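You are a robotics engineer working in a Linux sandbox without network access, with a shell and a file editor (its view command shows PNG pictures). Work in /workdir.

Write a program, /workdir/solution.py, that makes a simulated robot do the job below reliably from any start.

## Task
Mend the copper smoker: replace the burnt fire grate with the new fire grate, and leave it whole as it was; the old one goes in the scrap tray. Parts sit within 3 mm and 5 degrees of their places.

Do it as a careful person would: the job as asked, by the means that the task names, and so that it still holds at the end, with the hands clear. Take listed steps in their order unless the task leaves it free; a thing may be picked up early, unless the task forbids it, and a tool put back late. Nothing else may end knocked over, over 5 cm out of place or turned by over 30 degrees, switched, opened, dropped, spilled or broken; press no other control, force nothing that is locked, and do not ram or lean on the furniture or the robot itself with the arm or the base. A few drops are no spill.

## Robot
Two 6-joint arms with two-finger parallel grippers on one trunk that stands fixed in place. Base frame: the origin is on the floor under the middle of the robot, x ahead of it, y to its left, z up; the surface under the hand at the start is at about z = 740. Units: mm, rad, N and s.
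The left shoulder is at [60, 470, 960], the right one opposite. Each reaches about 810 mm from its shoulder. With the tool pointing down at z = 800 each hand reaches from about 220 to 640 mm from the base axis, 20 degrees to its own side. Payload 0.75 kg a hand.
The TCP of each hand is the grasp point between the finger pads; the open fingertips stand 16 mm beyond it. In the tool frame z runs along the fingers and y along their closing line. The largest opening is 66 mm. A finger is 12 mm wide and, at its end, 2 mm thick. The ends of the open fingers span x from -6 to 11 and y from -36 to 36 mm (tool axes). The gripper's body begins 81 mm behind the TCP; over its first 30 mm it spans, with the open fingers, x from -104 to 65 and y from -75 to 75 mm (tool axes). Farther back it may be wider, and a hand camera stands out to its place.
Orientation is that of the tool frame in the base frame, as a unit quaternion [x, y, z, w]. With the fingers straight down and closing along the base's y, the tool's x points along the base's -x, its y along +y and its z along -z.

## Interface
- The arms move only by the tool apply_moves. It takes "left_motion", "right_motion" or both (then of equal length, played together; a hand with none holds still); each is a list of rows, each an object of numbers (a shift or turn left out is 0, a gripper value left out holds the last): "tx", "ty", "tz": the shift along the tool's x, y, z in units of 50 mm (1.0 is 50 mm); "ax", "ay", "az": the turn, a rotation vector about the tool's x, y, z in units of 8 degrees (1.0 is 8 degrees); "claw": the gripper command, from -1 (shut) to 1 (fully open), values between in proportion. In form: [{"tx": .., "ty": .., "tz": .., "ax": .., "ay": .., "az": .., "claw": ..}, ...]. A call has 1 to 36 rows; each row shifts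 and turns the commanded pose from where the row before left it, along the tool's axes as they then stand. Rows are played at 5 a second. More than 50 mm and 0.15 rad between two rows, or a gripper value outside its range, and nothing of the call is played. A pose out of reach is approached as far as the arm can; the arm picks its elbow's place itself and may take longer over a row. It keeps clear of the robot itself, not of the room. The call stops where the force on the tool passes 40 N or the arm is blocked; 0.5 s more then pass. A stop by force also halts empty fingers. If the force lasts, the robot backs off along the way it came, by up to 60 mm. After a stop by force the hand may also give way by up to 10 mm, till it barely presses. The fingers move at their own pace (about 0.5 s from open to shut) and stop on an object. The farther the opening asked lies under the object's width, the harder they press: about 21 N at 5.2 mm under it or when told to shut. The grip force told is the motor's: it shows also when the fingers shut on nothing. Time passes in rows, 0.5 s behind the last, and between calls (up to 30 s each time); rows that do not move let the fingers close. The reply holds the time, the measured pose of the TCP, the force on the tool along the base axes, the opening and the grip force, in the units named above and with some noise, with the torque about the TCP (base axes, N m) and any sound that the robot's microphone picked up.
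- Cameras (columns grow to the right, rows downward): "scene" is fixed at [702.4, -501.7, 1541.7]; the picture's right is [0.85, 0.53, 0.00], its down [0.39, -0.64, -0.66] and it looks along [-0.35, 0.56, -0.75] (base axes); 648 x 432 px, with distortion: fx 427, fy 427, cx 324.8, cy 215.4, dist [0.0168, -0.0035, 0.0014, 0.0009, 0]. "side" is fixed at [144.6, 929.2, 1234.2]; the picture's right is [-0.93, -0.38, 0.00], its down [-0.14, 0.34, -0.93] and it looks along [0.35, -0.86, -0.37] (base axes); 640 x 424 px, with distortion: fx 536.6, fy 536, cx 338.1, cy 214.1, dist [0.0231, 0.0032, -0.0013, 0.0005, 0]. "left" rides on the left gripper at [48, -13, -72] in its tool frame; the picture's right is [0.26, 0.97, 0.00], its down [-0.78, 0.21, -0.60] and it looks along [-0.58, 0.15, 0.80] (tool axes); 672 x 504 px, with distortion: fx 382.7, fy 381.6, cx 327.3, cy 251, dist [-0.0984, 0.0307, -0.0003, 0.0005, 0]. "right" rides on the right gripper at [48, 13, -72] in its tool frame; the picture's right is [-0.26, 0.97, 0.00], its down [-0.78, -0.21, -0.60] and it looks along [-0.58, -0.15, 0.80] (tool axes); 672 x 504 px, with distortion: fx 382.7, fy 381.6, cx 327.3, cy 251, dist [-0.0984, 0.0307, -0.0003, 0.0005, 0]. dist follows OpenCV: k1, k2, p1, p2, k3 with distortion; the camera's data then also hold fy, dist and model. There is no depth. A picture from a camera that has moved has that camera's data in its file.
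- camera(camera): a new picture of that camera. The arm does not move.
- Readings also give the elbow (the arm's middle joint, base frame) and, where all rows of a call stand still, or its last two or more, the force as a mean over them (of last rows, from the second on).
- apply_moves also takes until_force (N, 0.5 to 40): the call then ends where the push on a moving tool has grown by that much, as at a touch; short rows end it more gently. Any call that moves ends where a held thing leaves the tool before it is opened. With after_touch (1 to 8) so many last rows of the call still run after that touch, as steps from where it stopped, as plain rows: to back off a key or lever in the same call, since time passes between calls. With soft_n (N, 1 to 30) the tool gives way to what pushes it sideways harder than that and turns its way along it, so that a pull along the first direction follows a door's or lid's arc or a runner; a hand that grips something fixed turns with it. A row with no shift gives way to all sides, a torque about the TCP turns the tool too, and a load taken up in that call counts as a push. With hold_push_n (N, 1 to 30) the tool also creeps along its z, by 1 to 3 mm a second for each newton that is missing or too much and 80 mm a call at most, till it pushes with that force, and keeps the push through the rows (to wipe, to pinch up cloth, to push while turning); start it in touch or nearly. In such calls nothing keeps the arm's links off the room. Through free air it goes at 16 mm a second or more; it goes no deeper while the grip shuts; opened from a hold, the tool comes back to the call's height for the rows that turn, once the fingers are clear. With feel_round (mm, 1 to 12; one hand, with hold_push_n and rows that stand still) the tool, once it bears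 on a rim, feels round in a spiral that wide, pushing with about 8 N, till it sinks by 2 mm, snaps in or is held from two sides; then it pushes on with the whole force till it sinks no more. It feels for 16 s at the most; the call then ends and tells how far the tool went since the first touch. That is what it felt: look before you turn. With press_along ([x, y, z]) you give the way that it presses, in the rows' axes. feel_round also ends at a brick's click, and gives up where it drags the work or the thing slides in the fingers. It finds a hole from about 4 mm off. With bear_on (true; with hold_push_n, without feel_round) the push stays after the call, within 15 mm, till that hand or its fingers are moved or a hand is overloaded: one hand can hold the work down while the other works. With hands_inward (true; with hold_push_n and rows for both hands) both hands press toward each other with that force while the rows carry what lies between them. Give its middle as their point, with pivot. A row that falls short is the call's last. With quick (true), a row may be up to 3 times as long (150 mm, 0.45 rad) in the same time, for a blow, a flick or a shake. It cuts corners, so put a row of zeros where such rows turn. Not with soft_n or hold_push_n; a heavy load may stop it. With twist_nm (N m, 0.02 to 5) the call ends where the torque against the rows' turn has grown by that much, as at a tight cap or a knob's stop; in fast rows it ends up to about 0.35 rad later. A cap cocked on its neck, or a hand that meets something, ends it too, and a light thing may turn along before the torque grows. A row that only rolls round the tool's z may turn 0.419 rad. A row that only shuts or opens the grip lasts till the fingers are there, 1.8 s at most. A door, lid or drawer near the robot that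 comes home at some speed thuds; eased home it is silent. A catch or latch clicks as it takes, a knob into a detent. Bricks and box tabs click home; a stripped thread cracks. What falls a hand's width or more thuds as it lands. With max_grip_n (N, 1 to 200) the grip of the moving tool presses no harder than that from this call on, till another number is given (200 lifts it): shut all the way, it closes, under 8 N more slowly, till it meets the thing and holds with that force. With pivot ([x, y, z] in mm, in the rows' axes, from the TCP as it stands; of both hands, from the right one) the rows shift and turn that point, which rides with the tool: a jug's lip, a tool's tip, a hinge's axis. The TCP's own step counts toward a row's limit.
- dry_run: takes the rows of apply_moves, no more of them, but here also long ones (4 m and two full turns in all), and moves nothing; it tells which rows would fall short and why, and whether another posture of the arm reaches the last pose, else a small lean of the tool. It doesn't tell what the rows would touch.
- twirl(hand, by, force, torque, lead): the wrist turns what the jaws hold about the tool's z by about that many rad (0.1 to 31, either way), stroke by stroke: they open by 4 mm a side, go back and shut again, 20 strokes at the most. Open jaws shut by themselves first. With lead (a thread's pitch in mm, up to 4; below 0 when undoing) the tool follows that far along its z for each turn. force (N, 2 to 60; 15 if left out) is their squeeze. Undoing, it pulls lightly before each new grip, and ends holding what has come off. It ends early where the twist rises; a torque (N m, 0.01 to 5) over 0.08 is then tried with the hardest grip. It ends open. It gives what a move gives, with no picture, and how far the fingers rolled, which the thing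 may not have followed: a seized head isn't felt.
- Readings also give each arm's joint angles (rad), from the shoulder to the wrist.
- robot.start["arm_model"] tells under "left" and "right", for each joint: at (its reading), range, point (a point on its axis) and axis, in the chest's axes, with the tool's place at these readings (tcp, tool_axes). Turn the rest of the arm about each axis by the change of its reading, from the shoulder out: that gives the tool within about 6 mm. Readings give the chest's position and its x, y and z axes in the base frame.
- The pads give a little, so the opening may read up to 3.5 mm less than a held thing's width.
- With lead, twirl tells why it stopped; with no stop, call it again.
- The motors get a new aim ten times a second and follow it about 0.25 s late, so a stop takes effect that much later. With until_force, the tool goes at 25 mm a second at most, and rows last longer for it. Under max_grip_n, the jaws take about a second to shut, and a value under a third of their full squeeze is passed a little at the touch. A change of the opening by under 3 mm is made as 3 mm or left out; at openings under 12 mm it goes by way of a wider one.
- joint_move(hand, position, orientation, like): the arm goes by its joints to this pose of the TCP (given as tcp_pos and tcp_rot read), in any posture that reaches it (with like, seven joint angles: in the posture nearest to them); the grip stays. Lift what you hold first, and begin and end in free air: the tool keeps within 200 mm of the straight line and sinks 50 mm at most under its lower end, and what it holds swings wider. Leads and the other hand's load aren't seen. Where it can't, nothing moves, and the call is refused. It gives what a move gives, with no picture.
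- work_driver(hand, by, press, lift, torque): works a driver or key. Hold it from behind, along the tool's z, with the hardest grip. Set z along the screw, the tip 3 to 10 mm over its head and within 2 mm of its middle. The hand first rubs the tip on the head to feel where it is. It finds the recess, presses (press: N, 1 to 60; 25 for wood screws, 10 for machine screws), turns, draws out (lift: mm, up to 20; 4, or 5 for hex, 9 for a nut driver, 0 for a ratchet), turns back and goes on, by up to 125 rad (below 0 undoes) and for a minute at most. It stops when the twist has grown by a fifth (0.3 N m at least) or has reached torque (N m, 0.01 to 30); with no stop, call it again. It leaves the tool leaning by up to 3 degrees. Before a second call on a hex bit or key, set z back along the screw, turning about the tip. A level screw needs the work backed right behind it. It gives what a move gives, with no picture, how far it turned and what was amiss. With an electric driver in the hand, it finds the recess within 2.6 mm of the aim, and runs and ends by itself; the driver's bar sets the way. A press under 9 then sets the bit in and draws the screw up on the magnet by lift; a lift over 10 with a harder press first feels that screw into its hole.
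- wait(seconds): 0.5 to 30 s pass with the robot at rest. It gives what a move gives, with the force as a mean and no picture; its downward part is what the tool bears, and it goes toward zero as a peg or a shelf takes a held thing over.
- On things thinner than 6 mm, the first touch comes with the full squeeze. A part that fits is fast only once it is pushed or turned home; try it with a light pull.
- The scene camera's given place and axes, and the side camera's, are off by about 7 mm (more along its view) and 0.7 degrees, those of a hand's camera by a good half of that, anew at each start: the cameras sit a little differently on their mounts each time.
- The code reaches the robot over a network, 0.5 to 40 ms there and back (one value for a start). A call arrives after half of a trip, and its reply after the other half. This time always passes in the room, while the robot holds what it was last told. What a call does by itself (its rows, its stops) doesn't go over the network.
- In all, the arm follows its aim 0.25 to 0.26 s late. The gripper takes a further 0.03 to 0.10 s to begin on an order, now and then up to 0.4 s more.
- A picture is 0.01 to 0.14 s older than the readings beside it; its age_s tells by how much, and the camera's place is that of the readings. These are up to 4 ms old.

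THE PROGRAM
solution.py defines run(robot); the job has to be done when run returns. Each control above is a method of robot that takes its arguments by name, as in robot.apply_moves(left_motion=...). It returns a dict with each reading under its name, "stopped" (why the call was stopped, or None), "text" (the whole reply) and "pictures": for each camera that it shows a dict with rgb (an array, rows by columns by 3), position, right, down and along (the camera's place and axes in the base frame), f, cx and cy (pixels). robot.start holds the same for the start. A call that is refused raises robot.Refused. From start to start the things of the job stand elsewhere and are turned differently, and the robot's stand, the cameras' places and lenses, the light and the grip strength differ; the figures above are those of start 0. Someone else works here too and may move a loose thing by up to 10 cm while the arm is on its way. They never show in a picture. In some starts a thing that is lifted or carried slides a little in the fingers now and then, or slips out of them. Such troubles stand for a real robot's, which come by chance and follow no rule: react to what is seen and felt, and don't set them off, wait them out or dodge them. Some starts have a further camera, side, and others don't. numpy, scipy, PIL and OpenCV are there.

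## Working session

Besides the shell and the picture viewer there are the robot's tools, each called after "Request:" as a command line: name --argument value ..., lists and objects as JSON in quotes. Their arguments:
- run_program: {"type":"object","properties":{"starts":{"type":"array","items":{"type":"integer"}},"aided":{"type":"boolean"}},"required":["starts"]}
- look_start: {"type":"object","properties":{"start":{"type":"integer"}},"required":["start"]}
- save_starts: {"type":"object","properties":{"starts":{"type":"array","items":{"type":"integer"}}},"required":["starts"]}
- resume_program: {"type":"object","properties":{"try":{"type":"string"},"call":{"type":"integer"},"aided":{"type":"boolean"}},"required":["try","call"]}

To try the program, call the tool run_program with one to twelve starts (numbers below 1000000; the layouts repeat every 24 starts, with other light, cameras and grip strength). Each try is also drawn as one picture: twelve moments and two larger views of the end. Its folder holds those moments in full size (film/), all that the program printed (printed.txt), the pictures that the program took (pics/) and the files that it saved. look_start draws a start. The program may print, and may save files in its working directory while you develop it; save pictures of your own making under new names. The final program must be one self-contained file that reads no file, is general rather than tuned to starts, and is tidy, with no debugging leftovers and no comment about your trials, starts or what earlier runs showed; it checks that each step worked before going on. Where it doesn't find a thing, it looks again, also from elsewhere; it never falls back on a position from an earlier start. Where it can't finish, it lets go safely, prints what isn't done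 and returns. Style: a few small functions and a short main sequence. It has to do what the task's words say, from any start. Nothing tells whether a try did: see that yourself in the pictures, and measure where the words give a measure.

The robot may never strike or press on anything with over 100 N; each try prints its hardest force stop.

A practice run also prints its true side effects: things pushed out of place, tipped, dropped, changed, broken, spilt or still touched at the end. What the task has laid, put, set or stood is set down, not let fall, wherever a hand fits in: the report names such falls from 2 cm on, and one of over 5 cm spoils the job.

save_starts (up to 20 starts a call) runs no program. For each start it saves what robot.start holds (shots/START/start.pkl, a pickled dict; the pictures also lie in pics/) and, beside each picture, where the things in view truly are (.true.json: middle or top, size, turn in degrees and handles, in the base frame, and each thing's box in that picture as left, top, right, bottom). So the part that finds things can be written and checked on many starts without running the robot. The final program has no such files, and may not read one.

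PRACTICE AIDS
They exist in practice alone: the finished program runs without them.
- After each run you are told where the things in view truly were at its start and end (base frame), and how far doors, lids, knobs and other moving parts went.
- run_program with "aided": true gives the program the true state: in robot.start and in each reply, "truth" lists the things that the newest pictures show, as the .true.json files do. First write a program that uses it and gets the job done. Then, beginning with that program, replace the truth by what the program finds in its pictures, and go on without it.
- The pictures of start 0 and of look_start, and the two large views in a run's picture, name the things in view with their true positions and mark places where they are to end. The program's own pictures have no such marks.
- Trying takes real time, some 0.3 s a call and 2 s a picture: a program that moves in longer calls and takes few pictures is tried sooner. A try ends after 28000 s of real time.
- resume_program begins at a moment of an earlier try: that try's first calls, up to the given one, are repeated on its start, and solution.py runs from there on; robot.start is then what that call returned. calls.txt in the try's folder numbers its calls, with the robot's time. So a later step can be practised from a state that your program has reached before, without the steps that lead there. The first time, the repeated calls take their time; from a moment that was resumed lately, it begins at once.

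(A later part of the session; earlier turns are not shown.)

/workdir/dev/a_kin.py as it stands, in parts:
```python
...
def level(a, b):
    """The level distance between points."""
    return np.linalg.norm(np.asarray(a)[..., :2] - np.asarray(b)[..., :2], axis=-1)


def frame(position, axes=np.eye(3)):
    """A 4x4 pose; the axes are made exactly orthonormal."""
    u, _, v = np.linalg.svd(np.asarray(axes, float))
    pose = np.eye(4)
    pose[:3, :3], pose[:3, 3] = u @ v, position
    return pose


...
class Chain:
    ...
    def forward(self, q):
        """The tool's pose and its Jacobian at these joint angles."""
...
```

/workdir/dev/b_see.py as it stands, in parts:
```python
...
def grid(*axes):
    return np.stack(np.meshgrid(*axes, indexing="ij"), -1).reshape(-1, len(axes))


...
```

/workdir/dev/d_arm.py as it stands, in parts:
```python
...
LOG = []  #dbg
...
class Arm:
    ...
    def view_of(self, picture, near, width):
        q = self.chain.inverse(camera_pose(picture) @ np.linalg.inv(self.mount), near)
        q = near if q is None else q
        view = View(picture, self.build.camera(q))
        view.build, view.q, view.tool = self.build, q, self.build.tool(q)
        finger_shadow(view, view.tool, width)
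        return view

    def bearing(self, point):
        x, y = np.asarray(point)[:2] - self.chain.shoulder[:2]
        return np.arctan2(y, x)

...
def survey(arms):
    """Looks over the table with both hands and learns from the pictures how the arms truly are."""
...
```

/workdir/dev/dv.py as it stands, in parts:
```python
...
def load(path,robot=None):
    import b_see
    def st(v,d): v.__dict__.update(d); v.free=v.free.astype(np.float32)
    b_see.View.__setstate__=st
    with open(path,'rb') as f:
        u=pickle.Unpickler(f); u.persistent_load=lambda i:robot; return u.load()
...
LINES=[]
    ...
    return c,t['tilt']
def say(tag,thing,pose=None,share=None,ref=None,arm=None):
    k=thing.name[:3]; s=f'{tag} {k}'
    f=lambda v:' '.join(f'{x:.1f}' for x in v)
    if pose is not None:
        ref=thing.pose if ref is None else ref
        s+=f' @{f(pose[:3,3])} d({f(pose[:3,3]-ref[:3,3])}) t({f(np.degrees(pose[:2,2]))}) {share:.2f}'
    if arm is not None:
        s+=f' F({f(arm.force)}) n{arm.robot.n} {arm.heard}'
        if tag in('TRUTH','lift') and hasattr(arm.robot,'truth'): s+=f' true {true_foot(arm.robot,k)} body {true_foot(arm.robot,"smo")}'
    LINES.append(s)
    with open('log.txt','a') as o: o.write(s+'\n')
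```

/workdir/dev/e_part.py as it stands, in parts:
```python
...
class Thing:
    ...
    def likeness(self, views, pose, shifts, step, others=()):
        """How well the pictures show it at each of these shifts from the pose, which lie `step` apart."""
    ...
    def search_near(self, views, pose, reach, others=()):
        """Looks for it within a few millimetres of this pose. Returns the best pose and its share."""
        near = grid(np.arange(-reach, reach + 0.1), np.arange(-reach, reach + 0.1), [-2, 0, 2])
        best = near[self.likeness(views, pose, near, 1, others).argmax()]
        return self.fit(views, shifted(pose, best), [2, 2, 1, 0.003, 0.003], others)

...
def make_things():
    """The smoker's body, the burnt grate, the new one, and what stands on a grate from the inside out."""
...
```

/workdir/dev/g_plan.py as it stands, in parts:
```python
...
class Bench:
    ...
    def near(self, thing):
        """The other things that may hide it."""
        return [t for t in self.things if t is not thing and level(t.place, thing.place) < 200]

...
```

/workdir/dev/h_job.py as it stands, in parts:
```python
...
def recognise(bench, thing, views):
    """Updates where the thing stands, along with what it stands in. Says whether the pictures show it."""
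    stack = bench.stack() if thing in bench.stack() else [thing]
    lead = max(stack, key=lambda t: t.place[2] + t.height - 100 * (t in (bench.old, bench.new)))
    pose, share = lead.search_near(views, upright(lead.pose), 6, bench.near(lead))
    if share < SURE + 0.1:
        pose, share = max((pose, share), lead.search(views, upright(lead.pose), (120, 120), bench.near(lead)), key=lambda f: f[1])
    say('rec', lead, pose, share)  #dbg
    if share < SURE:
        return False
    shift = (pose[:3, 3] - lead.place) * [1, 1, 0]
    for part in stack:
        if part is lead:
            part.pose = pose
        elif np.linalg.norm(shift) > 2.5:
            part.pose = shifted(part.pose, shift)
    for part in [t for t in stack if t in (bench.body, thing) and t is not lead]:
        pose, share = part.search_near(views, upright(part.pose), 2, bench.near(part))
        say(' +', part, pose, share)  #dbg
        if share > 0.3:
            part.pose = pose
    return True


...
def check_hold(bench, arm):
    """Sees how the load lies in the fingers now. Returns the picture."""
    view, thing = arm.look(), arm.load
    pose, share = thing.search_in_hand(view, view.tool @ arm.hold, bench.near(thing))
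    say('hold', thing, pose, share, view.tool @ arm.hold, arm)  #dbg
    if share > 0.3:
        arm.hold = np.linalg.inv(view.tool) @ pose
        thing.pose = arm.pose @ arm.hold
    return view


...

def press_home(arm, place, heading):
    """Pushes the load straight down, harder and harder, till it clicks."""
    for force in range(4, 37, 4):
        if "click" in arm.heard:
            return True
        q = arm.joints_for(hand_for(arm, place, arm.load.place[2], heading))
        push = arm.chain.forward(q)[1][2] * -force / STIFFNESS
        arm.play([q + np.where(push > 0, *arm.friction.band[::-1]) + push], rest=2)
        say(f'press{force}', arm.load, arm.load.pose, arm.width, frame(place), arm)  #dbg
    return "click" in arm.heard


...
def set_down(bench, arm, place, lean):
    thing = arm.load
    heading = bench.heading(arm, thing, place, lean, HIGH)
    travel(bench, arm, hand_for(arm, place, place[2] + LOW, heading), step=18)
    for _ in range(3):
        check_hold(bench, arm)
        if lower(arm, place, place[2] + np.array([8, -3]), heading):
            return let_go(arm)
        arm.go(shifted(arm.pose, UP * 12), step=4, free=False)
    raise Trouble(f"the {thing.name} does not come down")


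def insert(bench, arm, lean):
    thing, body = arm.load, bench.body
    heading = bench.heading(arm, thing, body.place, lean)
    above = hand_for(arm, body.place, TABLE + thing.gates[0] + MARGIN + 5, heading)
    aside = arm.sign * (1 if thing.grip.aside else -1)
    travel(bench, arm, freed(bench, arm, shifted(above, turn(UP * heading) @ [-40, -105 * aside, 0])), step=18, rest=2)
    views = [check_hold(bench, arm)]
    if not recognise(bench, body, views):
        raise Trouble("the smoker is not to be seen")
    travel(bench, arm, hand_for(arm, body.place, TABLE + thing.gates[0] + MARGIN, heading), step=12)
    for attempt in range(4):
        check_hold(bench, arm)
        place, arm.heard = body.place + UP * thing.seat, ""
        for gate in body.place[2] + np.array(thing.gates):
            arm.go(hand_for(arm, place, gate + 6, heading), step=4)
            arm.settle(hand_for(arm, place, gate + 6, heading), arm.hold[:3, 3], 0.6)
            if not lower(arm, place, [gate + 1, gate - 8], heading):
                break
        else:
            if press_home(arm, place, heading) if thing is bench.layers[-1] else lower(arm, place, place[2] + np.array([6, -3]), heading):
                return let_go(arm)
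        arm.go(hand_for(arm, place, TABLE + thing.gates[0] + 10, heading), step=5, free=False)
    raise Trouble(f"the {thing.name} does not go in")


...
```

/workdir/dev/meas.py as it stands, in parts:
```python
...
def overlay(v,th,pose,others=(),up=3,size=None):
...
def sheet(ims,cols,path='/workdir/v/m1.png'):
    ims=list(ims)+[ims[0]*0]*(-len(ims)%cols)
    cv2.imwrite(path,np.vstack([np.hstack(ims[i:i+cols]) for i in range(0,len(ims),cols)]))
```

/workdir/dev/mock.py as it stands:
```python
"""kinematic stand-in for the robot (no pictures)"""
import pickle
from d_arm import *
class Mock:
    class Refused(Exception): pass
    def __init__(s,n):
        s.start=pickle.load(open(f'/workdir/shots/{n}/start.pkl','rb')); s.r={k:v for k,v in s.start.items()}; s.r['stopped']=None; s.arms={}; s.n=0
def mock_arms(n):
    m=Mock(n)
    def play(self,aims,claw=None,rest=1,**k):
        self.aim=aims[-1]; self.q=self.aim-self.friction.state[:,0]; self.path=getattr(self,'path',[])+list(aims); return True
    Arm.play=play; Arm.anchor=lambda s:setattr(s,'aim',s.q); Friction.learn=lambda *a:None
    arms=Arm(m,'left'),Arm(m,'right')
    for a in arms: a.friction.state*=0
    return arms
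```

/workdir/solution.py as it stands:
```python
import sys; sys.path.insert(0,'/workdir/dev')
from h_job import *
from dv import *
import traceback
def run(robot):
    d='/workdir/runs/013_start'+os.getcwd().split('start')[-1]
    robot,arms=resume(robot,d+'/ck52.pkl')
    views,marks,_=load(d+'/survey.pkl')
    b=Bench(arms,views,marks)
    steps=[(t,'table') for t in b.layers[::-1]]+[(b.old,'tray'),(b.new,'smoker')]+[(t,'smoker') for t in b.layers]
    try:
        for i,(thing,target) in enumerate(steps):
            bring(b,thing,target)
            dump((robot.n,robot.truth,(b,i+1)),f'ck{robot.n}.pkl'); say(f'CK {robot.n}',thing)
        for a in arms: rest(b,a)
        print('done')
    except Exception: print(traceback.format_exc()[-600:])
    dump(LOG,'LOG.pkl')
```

```bash
cd /workdir/dev
cat > t_stiff.py <<'E'
from dv import *
from mock import *
import glob
L,R=mock_arms(1)
T=[];G=[];Z=[]
for e in load('../runs/014_start1/LOG.pkl'):
    if e[0]!='left': continue
    q,aim,force=e[3],e[2][-1],e[4]
    J=L.chain.forward(q)[1].copy(); J[:3]/=1000
    T.append(J.T@np.r_[force,e[7]]); G.append(aim-q); Z.append(J[2])
T,G,Z=map(np.array,(T,G,Z))
for j in range(6):
    A=np.c_[G[:,j],np.ones(len(G)),Z[:,j]]; k=np.linalg.lstsq(A,T[:,j],rcond=None)[0]; print(j,k,(A@k-T[:,j]).std(),T[:,j].std(),np.degrees(G[:,j].std()))
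E
python3 t_stiff.py
python3 - <<'E'
s=open('e_part.py').read()
s=s.replace("np.arange(-reach, reach + 0.1), [-2, 0, 2])","np.arange(-reach, reach + 0.1), [-2, 0, 2] if self.grip else [0])")
s=s.replace("[2, 2, 1, 0.003, 0.003], others)","[2, 2, 1 if self.grip else 0.05, 0.003, 0.003], others)")
open('e_part.py','w').write(s)
s=open('h_job.py').read()
s=s.replace("np.array([8, -3])","np.array([8, -0.5])").replace("np.array([6, -3])","np.array([6, -0.5])")
open('h_job.py','w').write(s)
s=open('../solution.py').read()
s=s.replace("views,marks,_=load(d+'/survey.pkl')","views,marks,_=load(d+'/survey2.pkl'); arms[0].build,arms[1].build=views[0].build,views[12].build")
open('../solution.py','w').write(s)
E
```

```text
0 [-51.84   0.05   0.  ] 0.24787488712906294 0.29182612968790755 0.17021375986265613
1 [-102.38   -2.28   -2.5 ] 1.2177264947392301 2.025275068569187 0.8974113224430119
2 [-200.93   -0.79    2.89] 1.198695005212939 1.7559445879386204 0.37011446661287045
3 [-6.53  0.04  1.08] 0.11176542399001249 0.11415617941611766 0.20818054293179958
4 [-76.98  -0.07  35.56] 0.9069301001443979 1.028439325480533 0.3619254880329675
5 [  -1.22   -0.01 7801.21] 0.036608615440884354 0.03737017885893053 0.30281244245209354
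```

```bash
cd /workdir/dev; sed -i 's/^STIFFNESS = .*/STIFFNESS = np.array([50, 130, 200, 10, 40, 10]) * 1000.0/' h_job.py
```

```text
(no output)
```

Request:
resume_program --try "013_start1" --call 52 --aided true

```text
start 1: the program ran to its end; ended at 667 s after 332 calls; force stops 1, the hardest at 51 N; side effects: cs funnel is still touched; picture: runs/015_start1/film.png
truly, at the start (base frame, mm): copper smoker middle [465.0, 276.0, 807.0], turned -37.0 degrees; new fire grate middle [363.0, 82.0, 810.0], turned 118.0 degrees; spark screen middle [438.0, 296.0, 898.0], turned -37.0 degrees; smoker funnel top middle [438.0, 296.0, 905.0], turned -37.0 degrees; scrap tray top [488.0, -165.0, 744.0], turned -54.0 degrees; scrap tray middle [488.0, -165.0, 757.0], turned -54.0 degrees; smoker leaflet middle [684.0, 472.0, 873.0], turned -89.0 degrees
truly, at the end (base frame, mm): copper smoker middle [463.0, 274.0, 808.0], turned -37.0 degrees; new fire grate middle [437.0, 295.0, 814.0], turned 146.0 degrees; smoker funnel top middle [437.0, 295.0, 905.0], turned -38.0 degrees; burnt fire grate middle [489.0, -167.0, 814.0], turned -112.0 degrees; scrap tray top [488.0, -165.0, 744.0], turned -54.0 degrees; smoker leaflet middle [684.0, 472.0, 873.0], turned -89.0 degrees; scrap tray middle [488.0, -165.0, 757.0], turned -54.0 degrees
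  !! 62 None {'heard': 'pop'} []
  !! 380 None {'heard': 'snap'} []
  !! 384 stopped in row 3 (left hand): the force on the tool passed its limit at 51 N (the readings are from after the stop); the commanded pose is now the measured one {'stops so far': '1, the hardest at 51 N'} []
5]), heading):
       ~~~~~~~~~~^^^^^^^^^^^^^^^^^^^^^
  File "/workdir/dev/h_job.py", line 123, in press_home
    arm.play([q + np.where(push > 0, *arm.friction.band[::-1]) + push], rest=2)
    ~~~~~~~~^^^^^^^^^^^^^^^^^^^^^^^^^^^^^^^^^^^^^^^^^^^^^^^^^^^^^^^^^^^^^^^^^^^
  File "/workdir/dev/d_arm.py", line 108, in play
    raise Trouble(f"the {self.side} arm was stopped: {self.reply['stopped']}")
d_arm.Trouble: the left arm was stopped: stopped in row 3 (left hand): the force on the tool passed its limit at 51 N (the readings are from after the stop); the commanded pose is now the measured one
```

```bash
cd /workdir; grep -n "" runs/015_start1/log.txt | sed 's/array//g; s/ pop//' | cut -c1-150 | sed -n '1,400p' | grep -v '^[0-9]*:CK' | awk 'NR>52' | sed 's/^[0-9]*://'
```

```text
PLAN left 0 [260.   0. 740.] bur
rec smo @439.6 295.7 740.0 d(-4.6 1.0 0.0) t(-0.0 0.0) 0.75
 + bur @434.1 295.6 746.0 d(0.3 1.0 2.0) t(0.0 -0.0) 0.33
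rec smo @439.5 295.7 740.0 d(-0.1 0.0 0.0) t(0.0 -0.0) 0.69
 + bur @436.9 295.0 748.2 d(2.8 -0.6 2.2) t(0.0 -0.0) 0.42
grip bur @437.4 294.6 748.8 d(0.5 -0.4 0.6) t(-0.1 0.0) 12.50 F(0.7 0.2 -0.8) n148
hold bur @436.6 295.2 766.2 d(0.0 0.2 -0.1) t(0.2 -0.0) 0.43 F(0.0 -0.3 -7.4) n150
lift bur @436.4 294.4 876.1 d(0.0 0.0 0.0) t(0.1 -0.1) 12.50 F(-0.3 0.6 -6.5) n151 true (([438., 296., 872.]), 0) body (([438.97, 298.08, 740.  ]),
hold bur @259.6 -2.0 779.9 d(1.3 -1.7 -3.9) t(0.1 -0.4) 0.79 F(1.2 -2.2 4.4) n154
low bur @258.0 1.9 748.2 d(-2.0 1.9 0.2) t(0.1 -0.2) 12.50 F(0.2 -2.2 2.7) n155
low bur @258.1 2.3 740.2 d(-1.9 2.3 0.7) t(0.1 -0.2) 12.50 F(1.4 -4.5 10.0) n156
rec bur @257.5 2.8 741.8 d(-0.6 0.5 1.6) t(0.0 0.0) 0.68
TRUTH bur F(5.4 -12.7 0.0) n161 true (([258.,   4., 740.]), 0) body (([438.97, 298.08, 740.  ]), 0)
PLAN right 0 [ 488. -168.  744.] bur
rec bur @257.8 2.8 739.8 d(0.3 -0.1 -2.0) t(-0.0 0.0) 0.64
rec bur @257.5 2.7 740.6 d(-0.3 -0.0 0.8) t(-0.1 -0.0) 0.61
grip bur @257.7 2.8 741.2 d(0.2 0.1 0.6) t(-0.0 0.0) 12.70 F(-3.4 -7.3 -0.2) n171 
hold bur @256.7 0.4 749.2 d(0.0 0.4 -1.5) t(0.0 0.9) 0.69 F(-1.2 -1.8 -6.3) n173 
lift bur @256.4 1.1 772.8 d(0.0 0.0 0.0) t(0.3 0.6) 12.70 F(2.6 6.0 -4.0) n174  true (([257.,   3., 773.]), 1) body (([438.97, 298.08, 740.  ]), 0)
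hold bur @488.6 -168.3 789.3 d(0.0 0.1 0.5) t(-0.1 0.0) 0.59 F(2.8 2.0 3.4) n176 
low bur @488.6 -168.3 751.5 d(0.6 -0.3 -0.5) t(0.0 0.1) 12.70 F(2.5 1.4 3.5) n177 
low bur @488.8 -168.1 744.2 d(0.8 -0.1 0.7) t(-0.0 0.1) 12.70 F(3.3 1.5 3.5) n178 
rec bur @488.8 -168.3 742.3 d(0.1 -0.2 -2.0) t(0.0 -0.0) 0.61
TRUTH bur F(12.7 9.2 0.7) n183  true (([ 489., -167.,  744.]), 0) body (([438.97, 298.08, 740.  ]), 0)
PLAN left 0 [439. 296. 744.] new
rec new @363.3 80.2 741.0 d(0.1 0.2 1.4) t(0.0 0.0) 0.82
rec new @363.4 80.1 740.7 d(0.1 -0.1 -0.3) t(0.1 0.0) 0.84
grip new @363.0 80.6 740.7 d(-0.4 0.5 0.0) t(0.1 -0.1) 12.50 F(5.8 -8.3 -0.4) n193
hold new @365.4 75.7 760.7 d(0.1 -0.7 -0.6) t(-0.2 0.4) 0.83 F(-0.6 1.0 -6.4) n195
lift new @364.5 75.3 783.8 d(0.0 0.0 0.0) t(-0.1 0.6) 12.50 F(0.5 -1.0 -6.7) n196 true (([364.,  78., 783.]), 1) body (([438.97, 298.08, 740.  ]), 
hold new @448.1 408.4 896.8 d(0.0 0.1 -0.2) t(-0.2 -0.2) 0.78 F(-9.8 1.8 -5.3) n199
rec smo @439.2 295.5 740.0 d(-0.2 -0.2 -0.0) t(0.0 -0.0) 0.86
hold new @438.9 294.8 876.4 d(0.0 0.0 0.2) t(0.0 0.1) 0.83 F(0.6 0.3 3.9) n201
low new @438.3 295.6 860.5 d(-0.9 0.1 -0.5) t(0.3 -0.1) 12.50 F(1.1 0.0 3.5) n204 
low new @437.7 295.7 850.7 d(-1.5 0.1 -1.3) t(0.2 -0.0) 12.50 F(1.1 0.4 3.6) n205 
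low new @440.1 296.6 842.1 d(0.8 1.0 -1.4) t(-0.0 -0.2) 12.50 F(0.4 0.1 3.9) n215 
low new @437.9 295.5 832.5 d(-1.4 -0.0 -2.0) t(0.2 -0.1) 12.50 F(0.0 0.8 3.1) n216 
low new @438.1 294.9 748.6 d(-1.1 -0.7 -1.4) t(0.3 0.1) 12.50 F(1.7 -1.3 4.0) n217 
low new @439.8 295.4 744.2 d(0.5 -0.1 0.7) t(-0.1 0.0) 12.50 F(2.3 -1.5 8.8) n218 
rec smo @439.4 295.5 740.0 d(0.2 -0.1 0.0) t(-0.0 0.0) 0.73
 + new @439.5 295.3 744.3 d(-0.3 -0.2 0.1) t(0.0 -0.1) 0.78
TRUTH new F(9.6 -4.7 -0.1) n223  true (([439., 297., 744.]), 0) body (([438.97, 298.08, 740.  ]), 0)
PLAN left 0 [439. 295. 764.] lin
rec lin @279.3 180.1 738.6 d(-0.2 -0.1 -0.1) t(0.0 0.0) 0.68
rec lin @279.4 180.1 738.6 d(0.0 0.0 -0.0) t(0.0 0.0) 0.69
grip lin @279.2 181.1 737.5 d(-0.2 1.1 -1.1) t(0.1 -0.1) 1.30 F(0.6 -2.3 5.2) n230 
hold lin @279.4 179.0 759.4 d(-0.9 -0.5 1.1) t(0.5 0.4) 0.59 F(-0.1 0.7 -8.1) n232 
lift lin @278.9 180.4 784.1 d(0.0 0.0 0.0) t(0.5 0.4) 1.30 F(0.9 -0.1 -7.5) n233  true (([278., 182., 786.]), 0) body (([438.97, 298.08, 740.  ]),
hold lin @358.7 216.4 904.4 d(-0.1 -0.2 -0.1) t(-0.0 -0.1) 0.59 F(-7.2 6.9 -4.8) n235 
rec smo @438.3 295.2 740.0 d(-1.1 -0.2 -0.0) t(-0.0 -0.0) 0.57
hold lin @436.7 294.4 898.8 d(-0.0 0.1 0.0) t(0.2 0.2) 0.58 F(-9.0 3.5 -4.0) n237 
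low lin @437.4 294.4 885.1 d(-1.0 -0.9 0.0) t(0.0 0.4) 1.30 F(4.5 -4.1 2.0) n247 
low lin @437.3 295.6 873.2 d(-1.0 0.4 -2.8) t(0.4 -0.1) 1.30 F(1.7 -0.5 2.9) n248 
low lin @440.0 294.5 862.8 d(1.7 -0.7 1.8) t(-0.4 0.2) 1.30 F(2.7 -0.4 3.8) n254 
low lin @438.0 295.4 850.4 d(-0.3 0.1 -1.6) t(0.2 -0.1) 1.30 F(1.8 -1.5 3.1) n255 
low lin @437.2 295.4 768.3 d(-1.1 0.1 -1.8) t(0.2 -0.0) 1.30 F(2.0 -1.4 3.3) n256 
low lin @437.6 295.3 763.2 d(-0.7 0.1 -0.3) t(0.1 0.0) 1.30 F(0.4 -1.0 10.0) n257 
rec lin @436.2 292.3 761.9 d(-1.4 -3.1 -1.4) t(0.0 -0.0) 0.64
 + smo @437.0 292.6 740.0 d(0.1 0.4 0.0) t(-0.0 -0.0) 0.72
TRUTH lin F(9.0 -5.0 -1.1) n262  true (([435., 294., 764.]), 0) body (([436.25, 294.16, 740.  ]), 0)
PLAN left 0 [437. 293. 764.] fue
rec fue @260.3 298.6 741.6 d(-0.5 -0.2 0.7) t(0.1 -0.0) 0.87
rec fue @260.5 298.4 741.1 d(0.2 -0.2 -0.4) t(0.1 -0.0) 0.81
grip fue @260.7 298.3 740.9 d(0.2 -0.2 -0.2) t(-0.1 0.1) 53.00 F(-0.2 -0.0 2.8) n277 
hold fue @266.5 294.7 765.8 d(0.1 -0.0 -0.4) t(-0.8 0.2) 0.81 F(-0.1 0.1 -7.3) n279 
lift fue @265.6 293.1 790.7 d(0.0 0.0 0.0) t(-0.9 0.5) 53.00 F(1.1 0.3 -6.9) n280  true (([264., 295., 789.]), 1) body (([436.25, 294.16, 740.  ])
hold fue @444.7 405.8 901.7 d(0.2 -0.3 -0.1) t(0.2 0.1) 0.78 F(-9.0 1.1 -4.5) n282 
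rec lin @435.6 290.0 760.0 d(-0.6 -2.2 -1.9) t(0.0 -0.0) 0.80
 + smo @437.1 292.2 740.0 d(0.1 -0.4 0.0) t(0.0 -0.0) 0.53
hold fue @435.5 293.1 896.1 d(-0.3 -0.3 0.1) t(0.5 -0.0) 0.78 F(-9.5 5.7 -6.1) n284 
low fue @436.6 292.0 882.9 d(-0.5 -0.2 -2.1) t(0.0 0.0) 53.00 F(-0.2 -0.5 -1.5) n291 
low fue @436.3 292.7 875.6 d(-0.8 0.4 -0.4) t(0.3 -0.2) 53.00 F(0.7 -1.1 3.6) n292 
low fue @436.0 292.2 769.4 d(-1.1 -0.1 -0.6) t(0.3 -0.1) 53.00 F(3.0 0.0 3.9) n293 
low fue @438.4 292.4 764.0 d(1.3 0.1 0.5) t(-0.2 -0.2) 53.00 F(3.0 -1.8 11.1) n294 
rec fue @436.9 292.6 765.1 d(-1.5 0.3 1.2) t(-0.0 0.0) 0.81
 + smo @437.1 292.5 740.0 d(-0.0 0.2 0.0) t(-0.0 -0.0) 0.71
TRUTH fue F(3.5 -2.2 -3.6) n299  true (([437., 295., 764.]), 0) body (([436.25, 294.16, 740.  ]), 0)
PLAN left 0 [437. 292. 884.] spa
rec spa @340.6 620.2 741.6 d(0.0 -0.1 -0.0) t(-0.0 -0.0) 0.78
rec spa @340.6 620.3 741.7 d(-0.0 0.2 0.1) t(-0.0 -0.0) 0.76
grip spa @342.7 620.7 743.1 d(2.2 0.3 1.4) t(-0.3 0.1) 12.50 F(-1.1 -0.7 -1.3) n307 
hold spa @338.3 620.3 760.7 d(-0.6 -0.2 -0.4) t(0.2 0.1) 0.57 F(-0.2 -1.1 -7.1) n309 
lift spa @340.1 620.2 786.6 d(0.0 0.0 0.0) t(-0.0 0.0) 12.50 F(-0.9 -0.3 -8.2) n310  true (([339., 622., 785.]), 0) body (([436.25, 294.16, 740.  
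hold spa @442.7 405.7 911.9 d(-0.0 -0.0 -0.0) t(-0.1 -0.0) 0.77 F(-9.2 2.2 -2.7) n312 
rec fue @437.0 291.9 763.3 d(0.1 -0.7 -1.8) t(0.0 0.0) 0.79
 + smo @437.8 293.5 740.0 d(0.7 1.1 -0.0) t(-0.1 -0.0) 0.47
hold spa @435.8 293.3 907.6 d(-0.1 -0.0 0.0) t(0.5 -0.1) 0.81 F(-9.6 5.3 -1.8) n314 
low spa @437.2 293.7 895.0 d(-0.5 0.2 0.0) t(0.1 -0.1) 12.50 F(-0.1 -0.3 3.5) n317 
low spa @437.4 293.5 886.4 d(-0.3 -0.0 0.4) t(-0.0 0.1) 12.50 F(1.0 -0.9 4.3) n318 
low spa @437.3 293.7 888.6 d(-0.5 0.2 -1.4) t(0.2 -0.2) 12.50 F(0.0 1.2 -5.5) n319 
low spa @436.8 293.0 884.5 d(-0.9 -0.6 1.0) t(0.2 -0.0) 12.50 F(-0.2 -0.2 2.4) n320 
rec spa @436.6 292.9 884.8 d(-0.3 -0.1 0.2) t(0.0 -0.0) 0.79
 + smo @438.5 291.6 740.0 d(0.8 -1.9 0.0) t(-0.0 0.0) 0.44
TRUTH spa F(9.8 -4.3 0.4) n325  true (([437., 295., 884.]), 0) body (([436.25, 294.16, 740.  ]), 0)
PLAN left 0 [439. 292. 884.] spa
rec spa @436.5 293.0 884.8 d(-0.0 0.2 -0.0) t(0.0 -0.0) 0.75
 + smo @440.5 291.9 740.0 d(2.0 0.3 -0.0) t(-0.0 0.0) 0.52
rec spa @436.6 293.0 884.7 d(0.1 -0.0 -0.1) t(0.0 -0.0) 0.79
 + smo @442.6 289.8 740.0 d(2.0 -2.1 -0.0) t(-0.0 0.0) 0.41
grip spa @436.2 293.9 884.9 d(-0.4 0.9 0.2) t(0.2 -0.2) 12.50 F(-7.1 3.3 -0.3) n335 
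hold spa @437.7 291.7 905.5 d(0.7 -0.1 -0.3) t(-0.4 0.2) 0.74 F(0.2 0.9 -5.3) n337 
lift spa @437.8 292.5 910.7 d(0.0 0.0 0.0) t(-0.4 -0.0) 12.50 F(1.8 -0.8 -6.0) n338  true (([438., 295., 910.]), 0) body (([436.25, 294.16, 740.  
hold spa @451.6 400.2 914.3 d(0.1 0.0 -0.1) t(-0.3 0.2) 0.78 F(9.5 -2.1 -1.8) n340 
rec fue @437.2 291.1 761.7 d(0.2 -0.8 -1.6) t(0.0 0.0) 0.79
 + smo @440.8 290.2 740.0 d(-1.8 0.5 -0.0) t(0.0 0.0) 0.48
hold spa @440.2 289.8 910.4 d(-0.1 -0.0 -0.0) t(-0.1 0.1) 0.83 F(-9.2 5.0 -2.4) n342 
low spa @438.7 290.9 892.2 d(-2.1 0.6 -2.8) t(0.4 -0.1) 12.50 F(-6.4 3.8 -1.2) n346 
low spa @440.1 290.9 885.4 d(-0.7 0.7 -0.6) t(-0.1 -0.1) 12.50 F(1.3 -0.2 3.4) n347 
low spa @440.9 290.3 889.2 d(0.2 0.1 -0.8) t(0.2 -0.0) 12.50 F(1.2 -1.2 -2.9) n348 
low spa @440.4 290.8 884.3 d(-0.4 0.5 0.8) t(-0.1 -0.0) 12.50 F(1.0 -0.2 5.8) n349 
rec spa @439.4 291.2 884.0 d(-1.0 0.4 -0.3) t(-0.0 0.0) 0.71
 + smo @439.2 291.6 740.0 d(-1.5 1.4 -0.0) t(0.0 -0.0) 0.44
TRUTH spa F(9.6 -5.0 0.2) n354  true (([439., 293., 884.]), 0) body (([436.25, 294.16, 740.  ]), 0)
PLAN left 0 [439. 292. 848.] fun
rec fun @340.3 480.7 740.7 d(-0.3 0.1 0.6) t(-0.0 -0.1) 0.78
rec fun @340.3 480.8 741.0 d(-0.1 0.1 0.3) t(-0.0 -0.1) 0.74
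grip fun @340.1 479.9 741.5 d(-0.2 -0.9 0.5) t(-0.1 0.1) 23.70 F(6.0 0.3 -1.2) n363 
hold fun @342.9 481.3 761.2 d(0.1 0.3 -0.6) t(-0.4 0.1) 0.63 F(-0.2 -1.1 -9.1) n365 
lift fun @342.9 481.3 786.8 d(0.0 0.0 0.0) t(-0.4 0.1) 23.70 F(0.4 -0.9 -9.0) n366  true (([342., 483., 785.]), 0) body (([436.25, 294.16, 740.  ]
hold fun @447.3 404.6 928.7 d(-0.1 -0.1 -0.2) t(0.3 0.1) 0.66 F(-9.9 2.2 -5.9) n368 
rec spa @439.2 291.1 884.2 d(-0.2 -0.1 0.3) t(0.0 -0.0) 0.71
 + smo @436.7 292.5 740.0 d(-2.5 0.9 -0.0) t(-0.0 -0.0) 0.41
hold fun @435.0 293.6 923.9 d(0.2 -0.1 -0.1) t(0.5 -0.1) 0.68 F(-9.4 5.7 -6.4) n370 
low fun @436.5 291.9 913.4 d(-0.2 -0.6 0.4) t(-0.0 0.1) 23.70 F(4.8 -2.3 3.3) n374 
low fun @436.8 292.6 904.0 d(0.1 0.1 -0.1) t(-0.2 0.1) 23.70 F(-0.2 0.0 2.2) n375 
low fun @436.9 291.8 860.7 d(0.2 -0.8 -0.3) t(-0.1 0.1) 23.70 F(0.8 -1.1 3.5) n377 
low fun @436.9 292.1 851.3 d(0.1 -0.4 -0.7) t(-0.2 0.1) 23.70 F(1.6 -1.5 4.1) n378 
press4 fun @436.7 292.2 849.3 d(-0.1 -0.4 1.3) t(-0.0 0.1) 23.70 F(3.5 -1.6 12.7) n379 
press8 fun @436.8 292.3 848.4 d(0.1 -0.3 0.4) t(0.0 0.2) 23.70 F(3.0 -0.2 19.9) n380 snap
press12 fun @436.7 292.1 848.3 d(-0.0 -0.5 0.3) t(0.1 0.4) 23.70 F(3.8 0.1 25.7) n381 snap
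press16 fun @436.3 291.8 846.6 d(-0.4 -0.7 -1.4) t(0.3 0.6) 23.70 F(5.1 -0.4 29.0) n382 snap
press20 fun @435.2 292.0 842.2 d(-1.5 -0.6 -5.8) t(0.6 0.6) 24.20 F(4.2 1.3 31.7) n383 snap
```

```bash
cd /workdir/dev
python3 - <<'E'
s=open('h_job.py').read()
s=s.replace("say('rec', lead, pose, share)  #dbg","say('rec', lead, pose, share, views=views, others=bench.near(lead))  #dbg")
s=s.replace("say(' +', part, pose, share)  #dbg","say(' +', part, pose, share, views=views, others=bench.near(part))  #dbg")
s=s.replace("view.tool @ arm.hold, arm)  #dbg","view.tool @ arm.hold, arm, [view], bench.near(thing))  #dbg")
s=s.replace('''        if "click" in arm.heard:
            return True''','''        if clicked(arm):
            return True''').replace('''    return "click" in arm.heard
''','''    return clicked(arm)
''').replace('''def press_home(''','''def clicked(arm):
    return "snap" in arm.heard or "click" in arm.heard


def press_home(''').replace("range(4, 37, 4)","range(2, 23, 2)")
open('h_job.py','w').write(s)
s=open('dv.py').read()
s=s.replace("def say(tag,thing,pose=None,share=None,ref=None,arm=None):","FITS=[]\ndef say(tag,thing,pose=None,share=None,ref=None,arm=None,views=None,others=()):\n    import copy\n    if views: FITS.append((tag,copy.copy(thing),pose,share,list(views),[copy.copy(o) for o in others],len(LINES)+1))")
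open('dv.py','w').write(s)
E
sed -i "s/    dump(LOG,'LOG.pkl')/    dump(LOG,'LOG.pkl'); dump(FITS,'FITS.pkl')/" ../solution.py
cat > t_view.py <<'E'
import json,sys
from meas import *
from mock import mock_arms
def views(run,n,items):
    V,_,_=load(f'/workdir/runs/013_start{n}/survey2.pkl'); arms=mock_arms(n); out=[]
    for name,w in items:
        a=arms['right' in name]; a.build=V[12*('right' in name)].build
        p=json.load(open(f'{run}/pics/{name}.json')); p['rgb']=cv2.imread(f'{run}/pics/{name}.png')[...,::-1].copy()
        out.append(a.view_of(p,np.array([-a.sign*a.bearing(p['position']),.4,1.4,0,1.2,0]),w))
    return out
E
ls ../runs/015_start1/pics | grep png | tr '\n' ' '; sed -n '228,262p' ../runs/015_start1/calls.txt | cut -c1-80 | head -8; cat ../runs/015_start1/pics/$(ls ../runs/015_start1/pics | grep json | head -1)
```

```text
068_right.png 072_left.png 074_left.png 081_left.png 085_left.png 094_left.png 096_left.png 098_left.png 106_left.png 111_left.png 119_left.png 121_left.png 123_left.png 129_left.png 133_left.png 141_left.png 143_left.png 145_left.png 159_left.png 162_left.png 170_left.png 172_left.png 174_left.png 181_left.png 186_left.png 193_left.png 197_right.png 199_right.png 207_right.png 210_right.png 218_right.png 221_left.png 223_left.png 231_left.png 235_left.png 237_left.png 261_left.png 263_left.png 265_left.png 270_left.png 274_left.png 276_left.png 302_left.png 304_left.png 306_left.png 320_left.png 323_left.png 325_left.png 341_left.png 343_left.png 345_left.png 352_left.png 355_left.png 357_left.png 369_left.png 371_left.png 373_left.png 381_left.png 384_left.png 386_left.png 399_left.png 401_left.png 403_left.png 410_left.png 414_left.png 416_left.png 228 433.0 s apply_moves
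229 435.5 s apply_moves
230 437.4 s apply_moves
231 440.2 s apply_moves
232 440.2 s camera
233 442.2 s apply_moves
234 446.8 s apply_moves
235 446.8 s camera
{"position": [254.8, -255.3, 1214.9], "right": [-0.4355, 0.8966, -0.0802], "down": [0.8368, 0.436, 0.3311], "along": [0.3317, 0.0771, -0.9402], "f": 382.7, "cx": 327.3, "cy": 251.0, "fy": 381.6, "dist": [-0.0984, 0.0307, -0.0003, 0.0005, 0], "model": "radial", "age_s": 0.094}
```

```bash
cd /workdir/dev; cat > /tmp/a.py <<'E'
import sys; sys.path.insert(0,'/workdir/dev')
from t_view import *
body,old,new,liner,fuel,screen,top=make_things()
body.pose=frame([436.9,292.4,740]); liner.pose=frame([435.6,292.2,764]); fuel.pose=frame([436.8,292.6,764]); screen.pose=frame([436.7,292.9,884]); new.pose=frame([436.9,292.4,744])
V=views('../runs/015_start1',1,[('302_left',66),('323_left',53),('341_left',66),('355_left',12),('369_left',66),('373_left',66)])
ims=[overlay(v,body,body.pose,o,size=640) for v,o in zip(V,([liner,new],[liner,new],[liner,fuel],[liner,fuel],[liner,fuel,screen],[liner,fuel,screen]))]
sheet(ims,3)
E
python3 /tmp/a.py
```

```text
(no output)
```

View /workdir/v/m1.png

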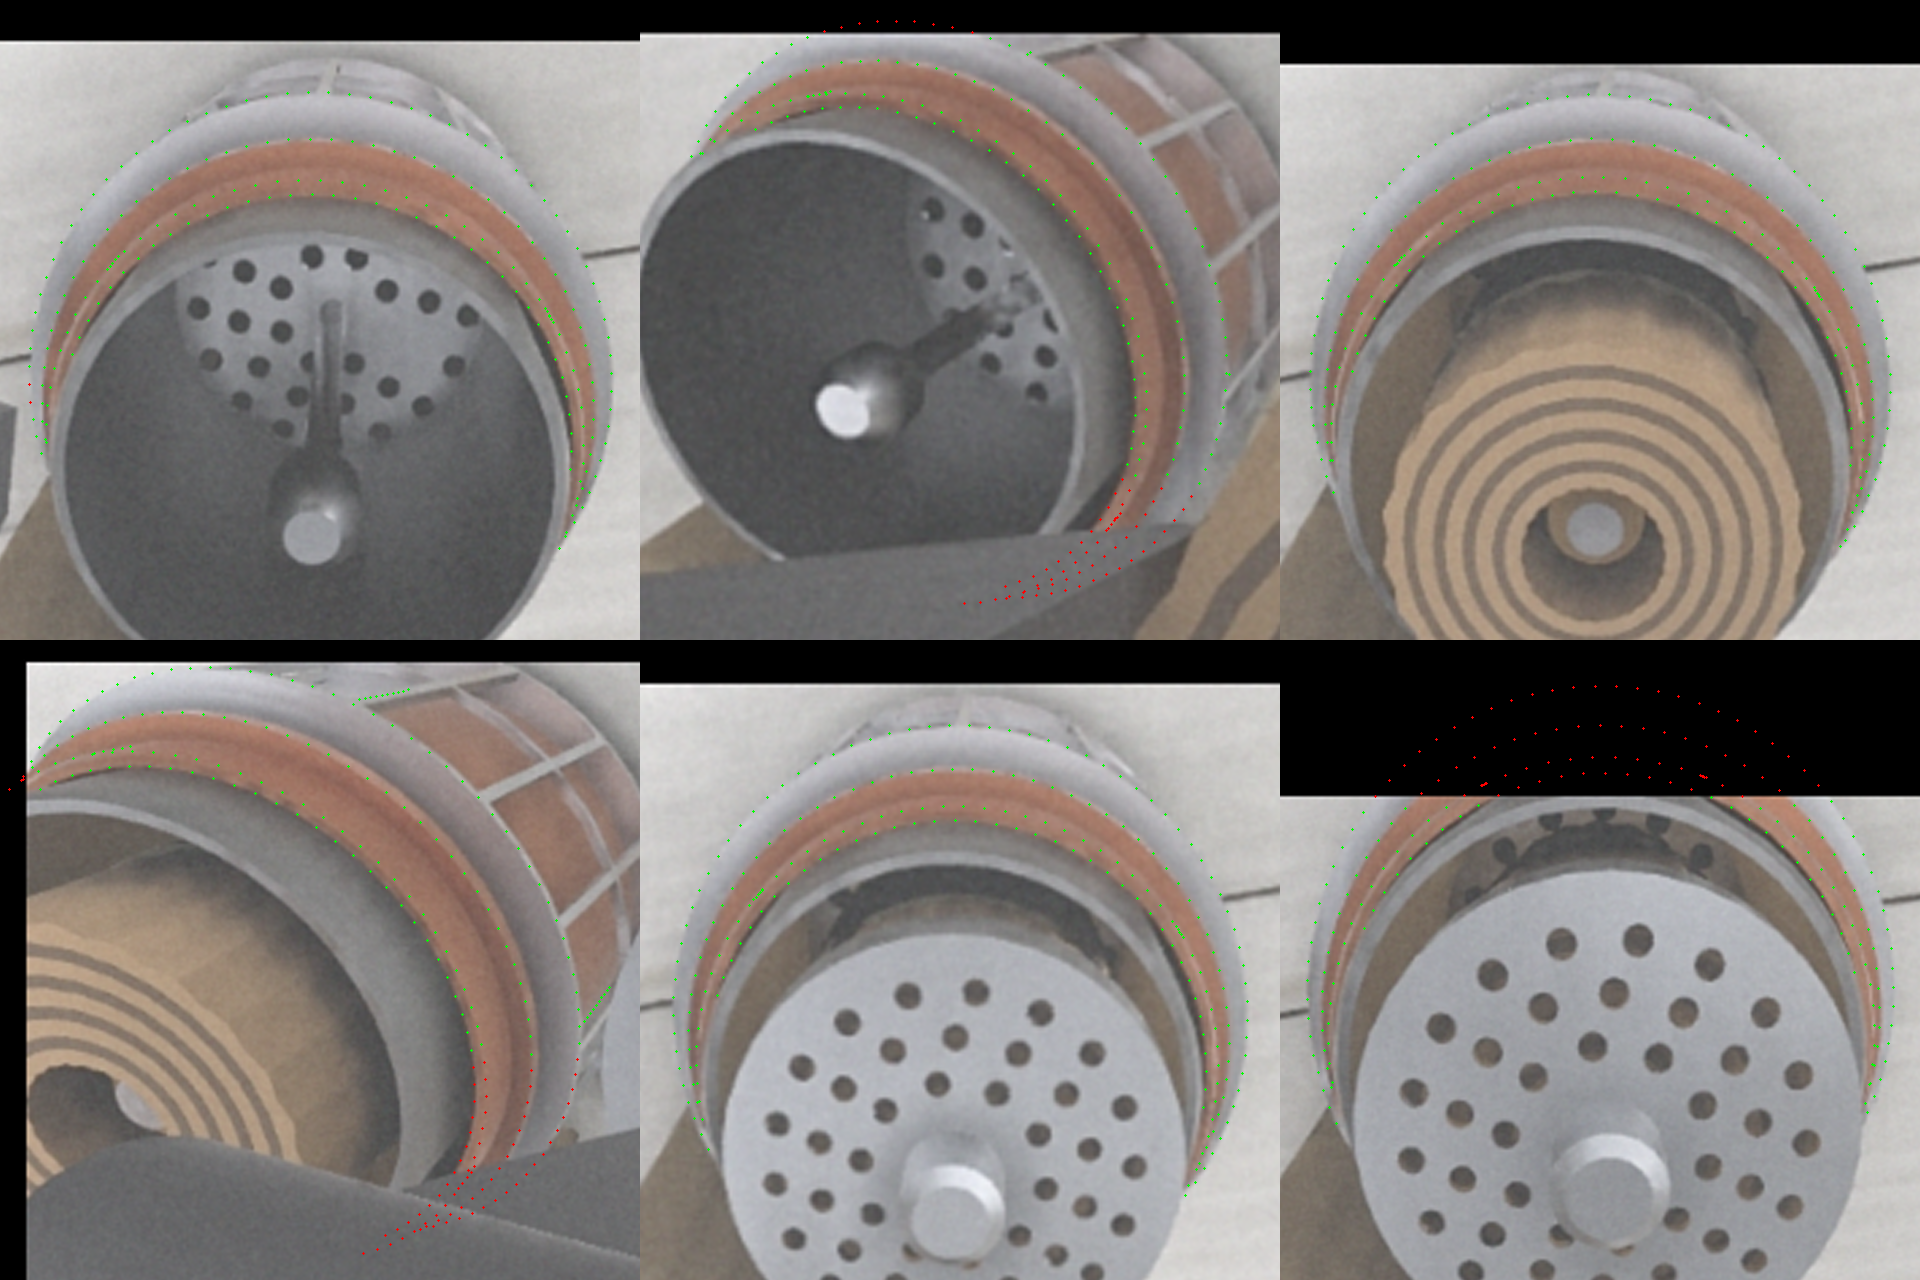

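```bash
cd /workdir/dev; cat >> /tmp/a.py <<'E'
for v,o in zip(V,([liner,new],[liner,new],[liner,fuel],[liner,fuel],[liner,fuel,screen],[liner,fuel,screen])):
    p,s=body.fit([v],body.pose,[2,2,.05,.003,.003],o)
    near=grid(np.arange(-6,6.1,.5),np.arange(-6,6.1,.5),[0]); L=body.likeness([v],body.pose,near,1,o); k=np.argsort(-L)
    far=k[level(near[k],near[k[0]])>1.6][0]
    print((p[:3,3]-body.place).round(1),round(s,2),'best',near[k[0]],L[k[0]].round(2),'second',near[far],L[far].round(2),'at0',L[len(L)//2].round(2))
E
python3 /tmp/a.py
```

```text
[ 0.3  0.1 -0. ] 0.75 best [ 0.5 -0.5  0. ] 0.62 second [ 6.  -2.5  0. ] 0.6 at0 0.57
[ 0.3 -0.2  0. ] 0.52 best [ 0.  -0.5  0. ] 0.63 second [ 1.5 -3.5  0. ] 0.63 at0 0.61
[ 0.3 -0.  -0. ] 0.74 best [ 2.  -0.5  0. ] 0.61 second [ 6.  -2.5  0. ] 0.6 at0 0.58
[ 0.2 -0.1 -0. ] 0.56 best [ 0.  -0.5  0. ] 0.57 second [1. 1. 0.] 0.57 at0 0.53
[ 0.2 -0.1 -0. ] 0.67 best [ 5.5 -3.   0. ] 0.63 second [ 3.5 -1.5  0. ] 0.62 at0 0.56
[-0.1  0.1  0. ] 0.8 best [ 4.5 -1.5  0. ] 0.57 second [-0.5  0.   0. ] 0.57 at0 0.55
```

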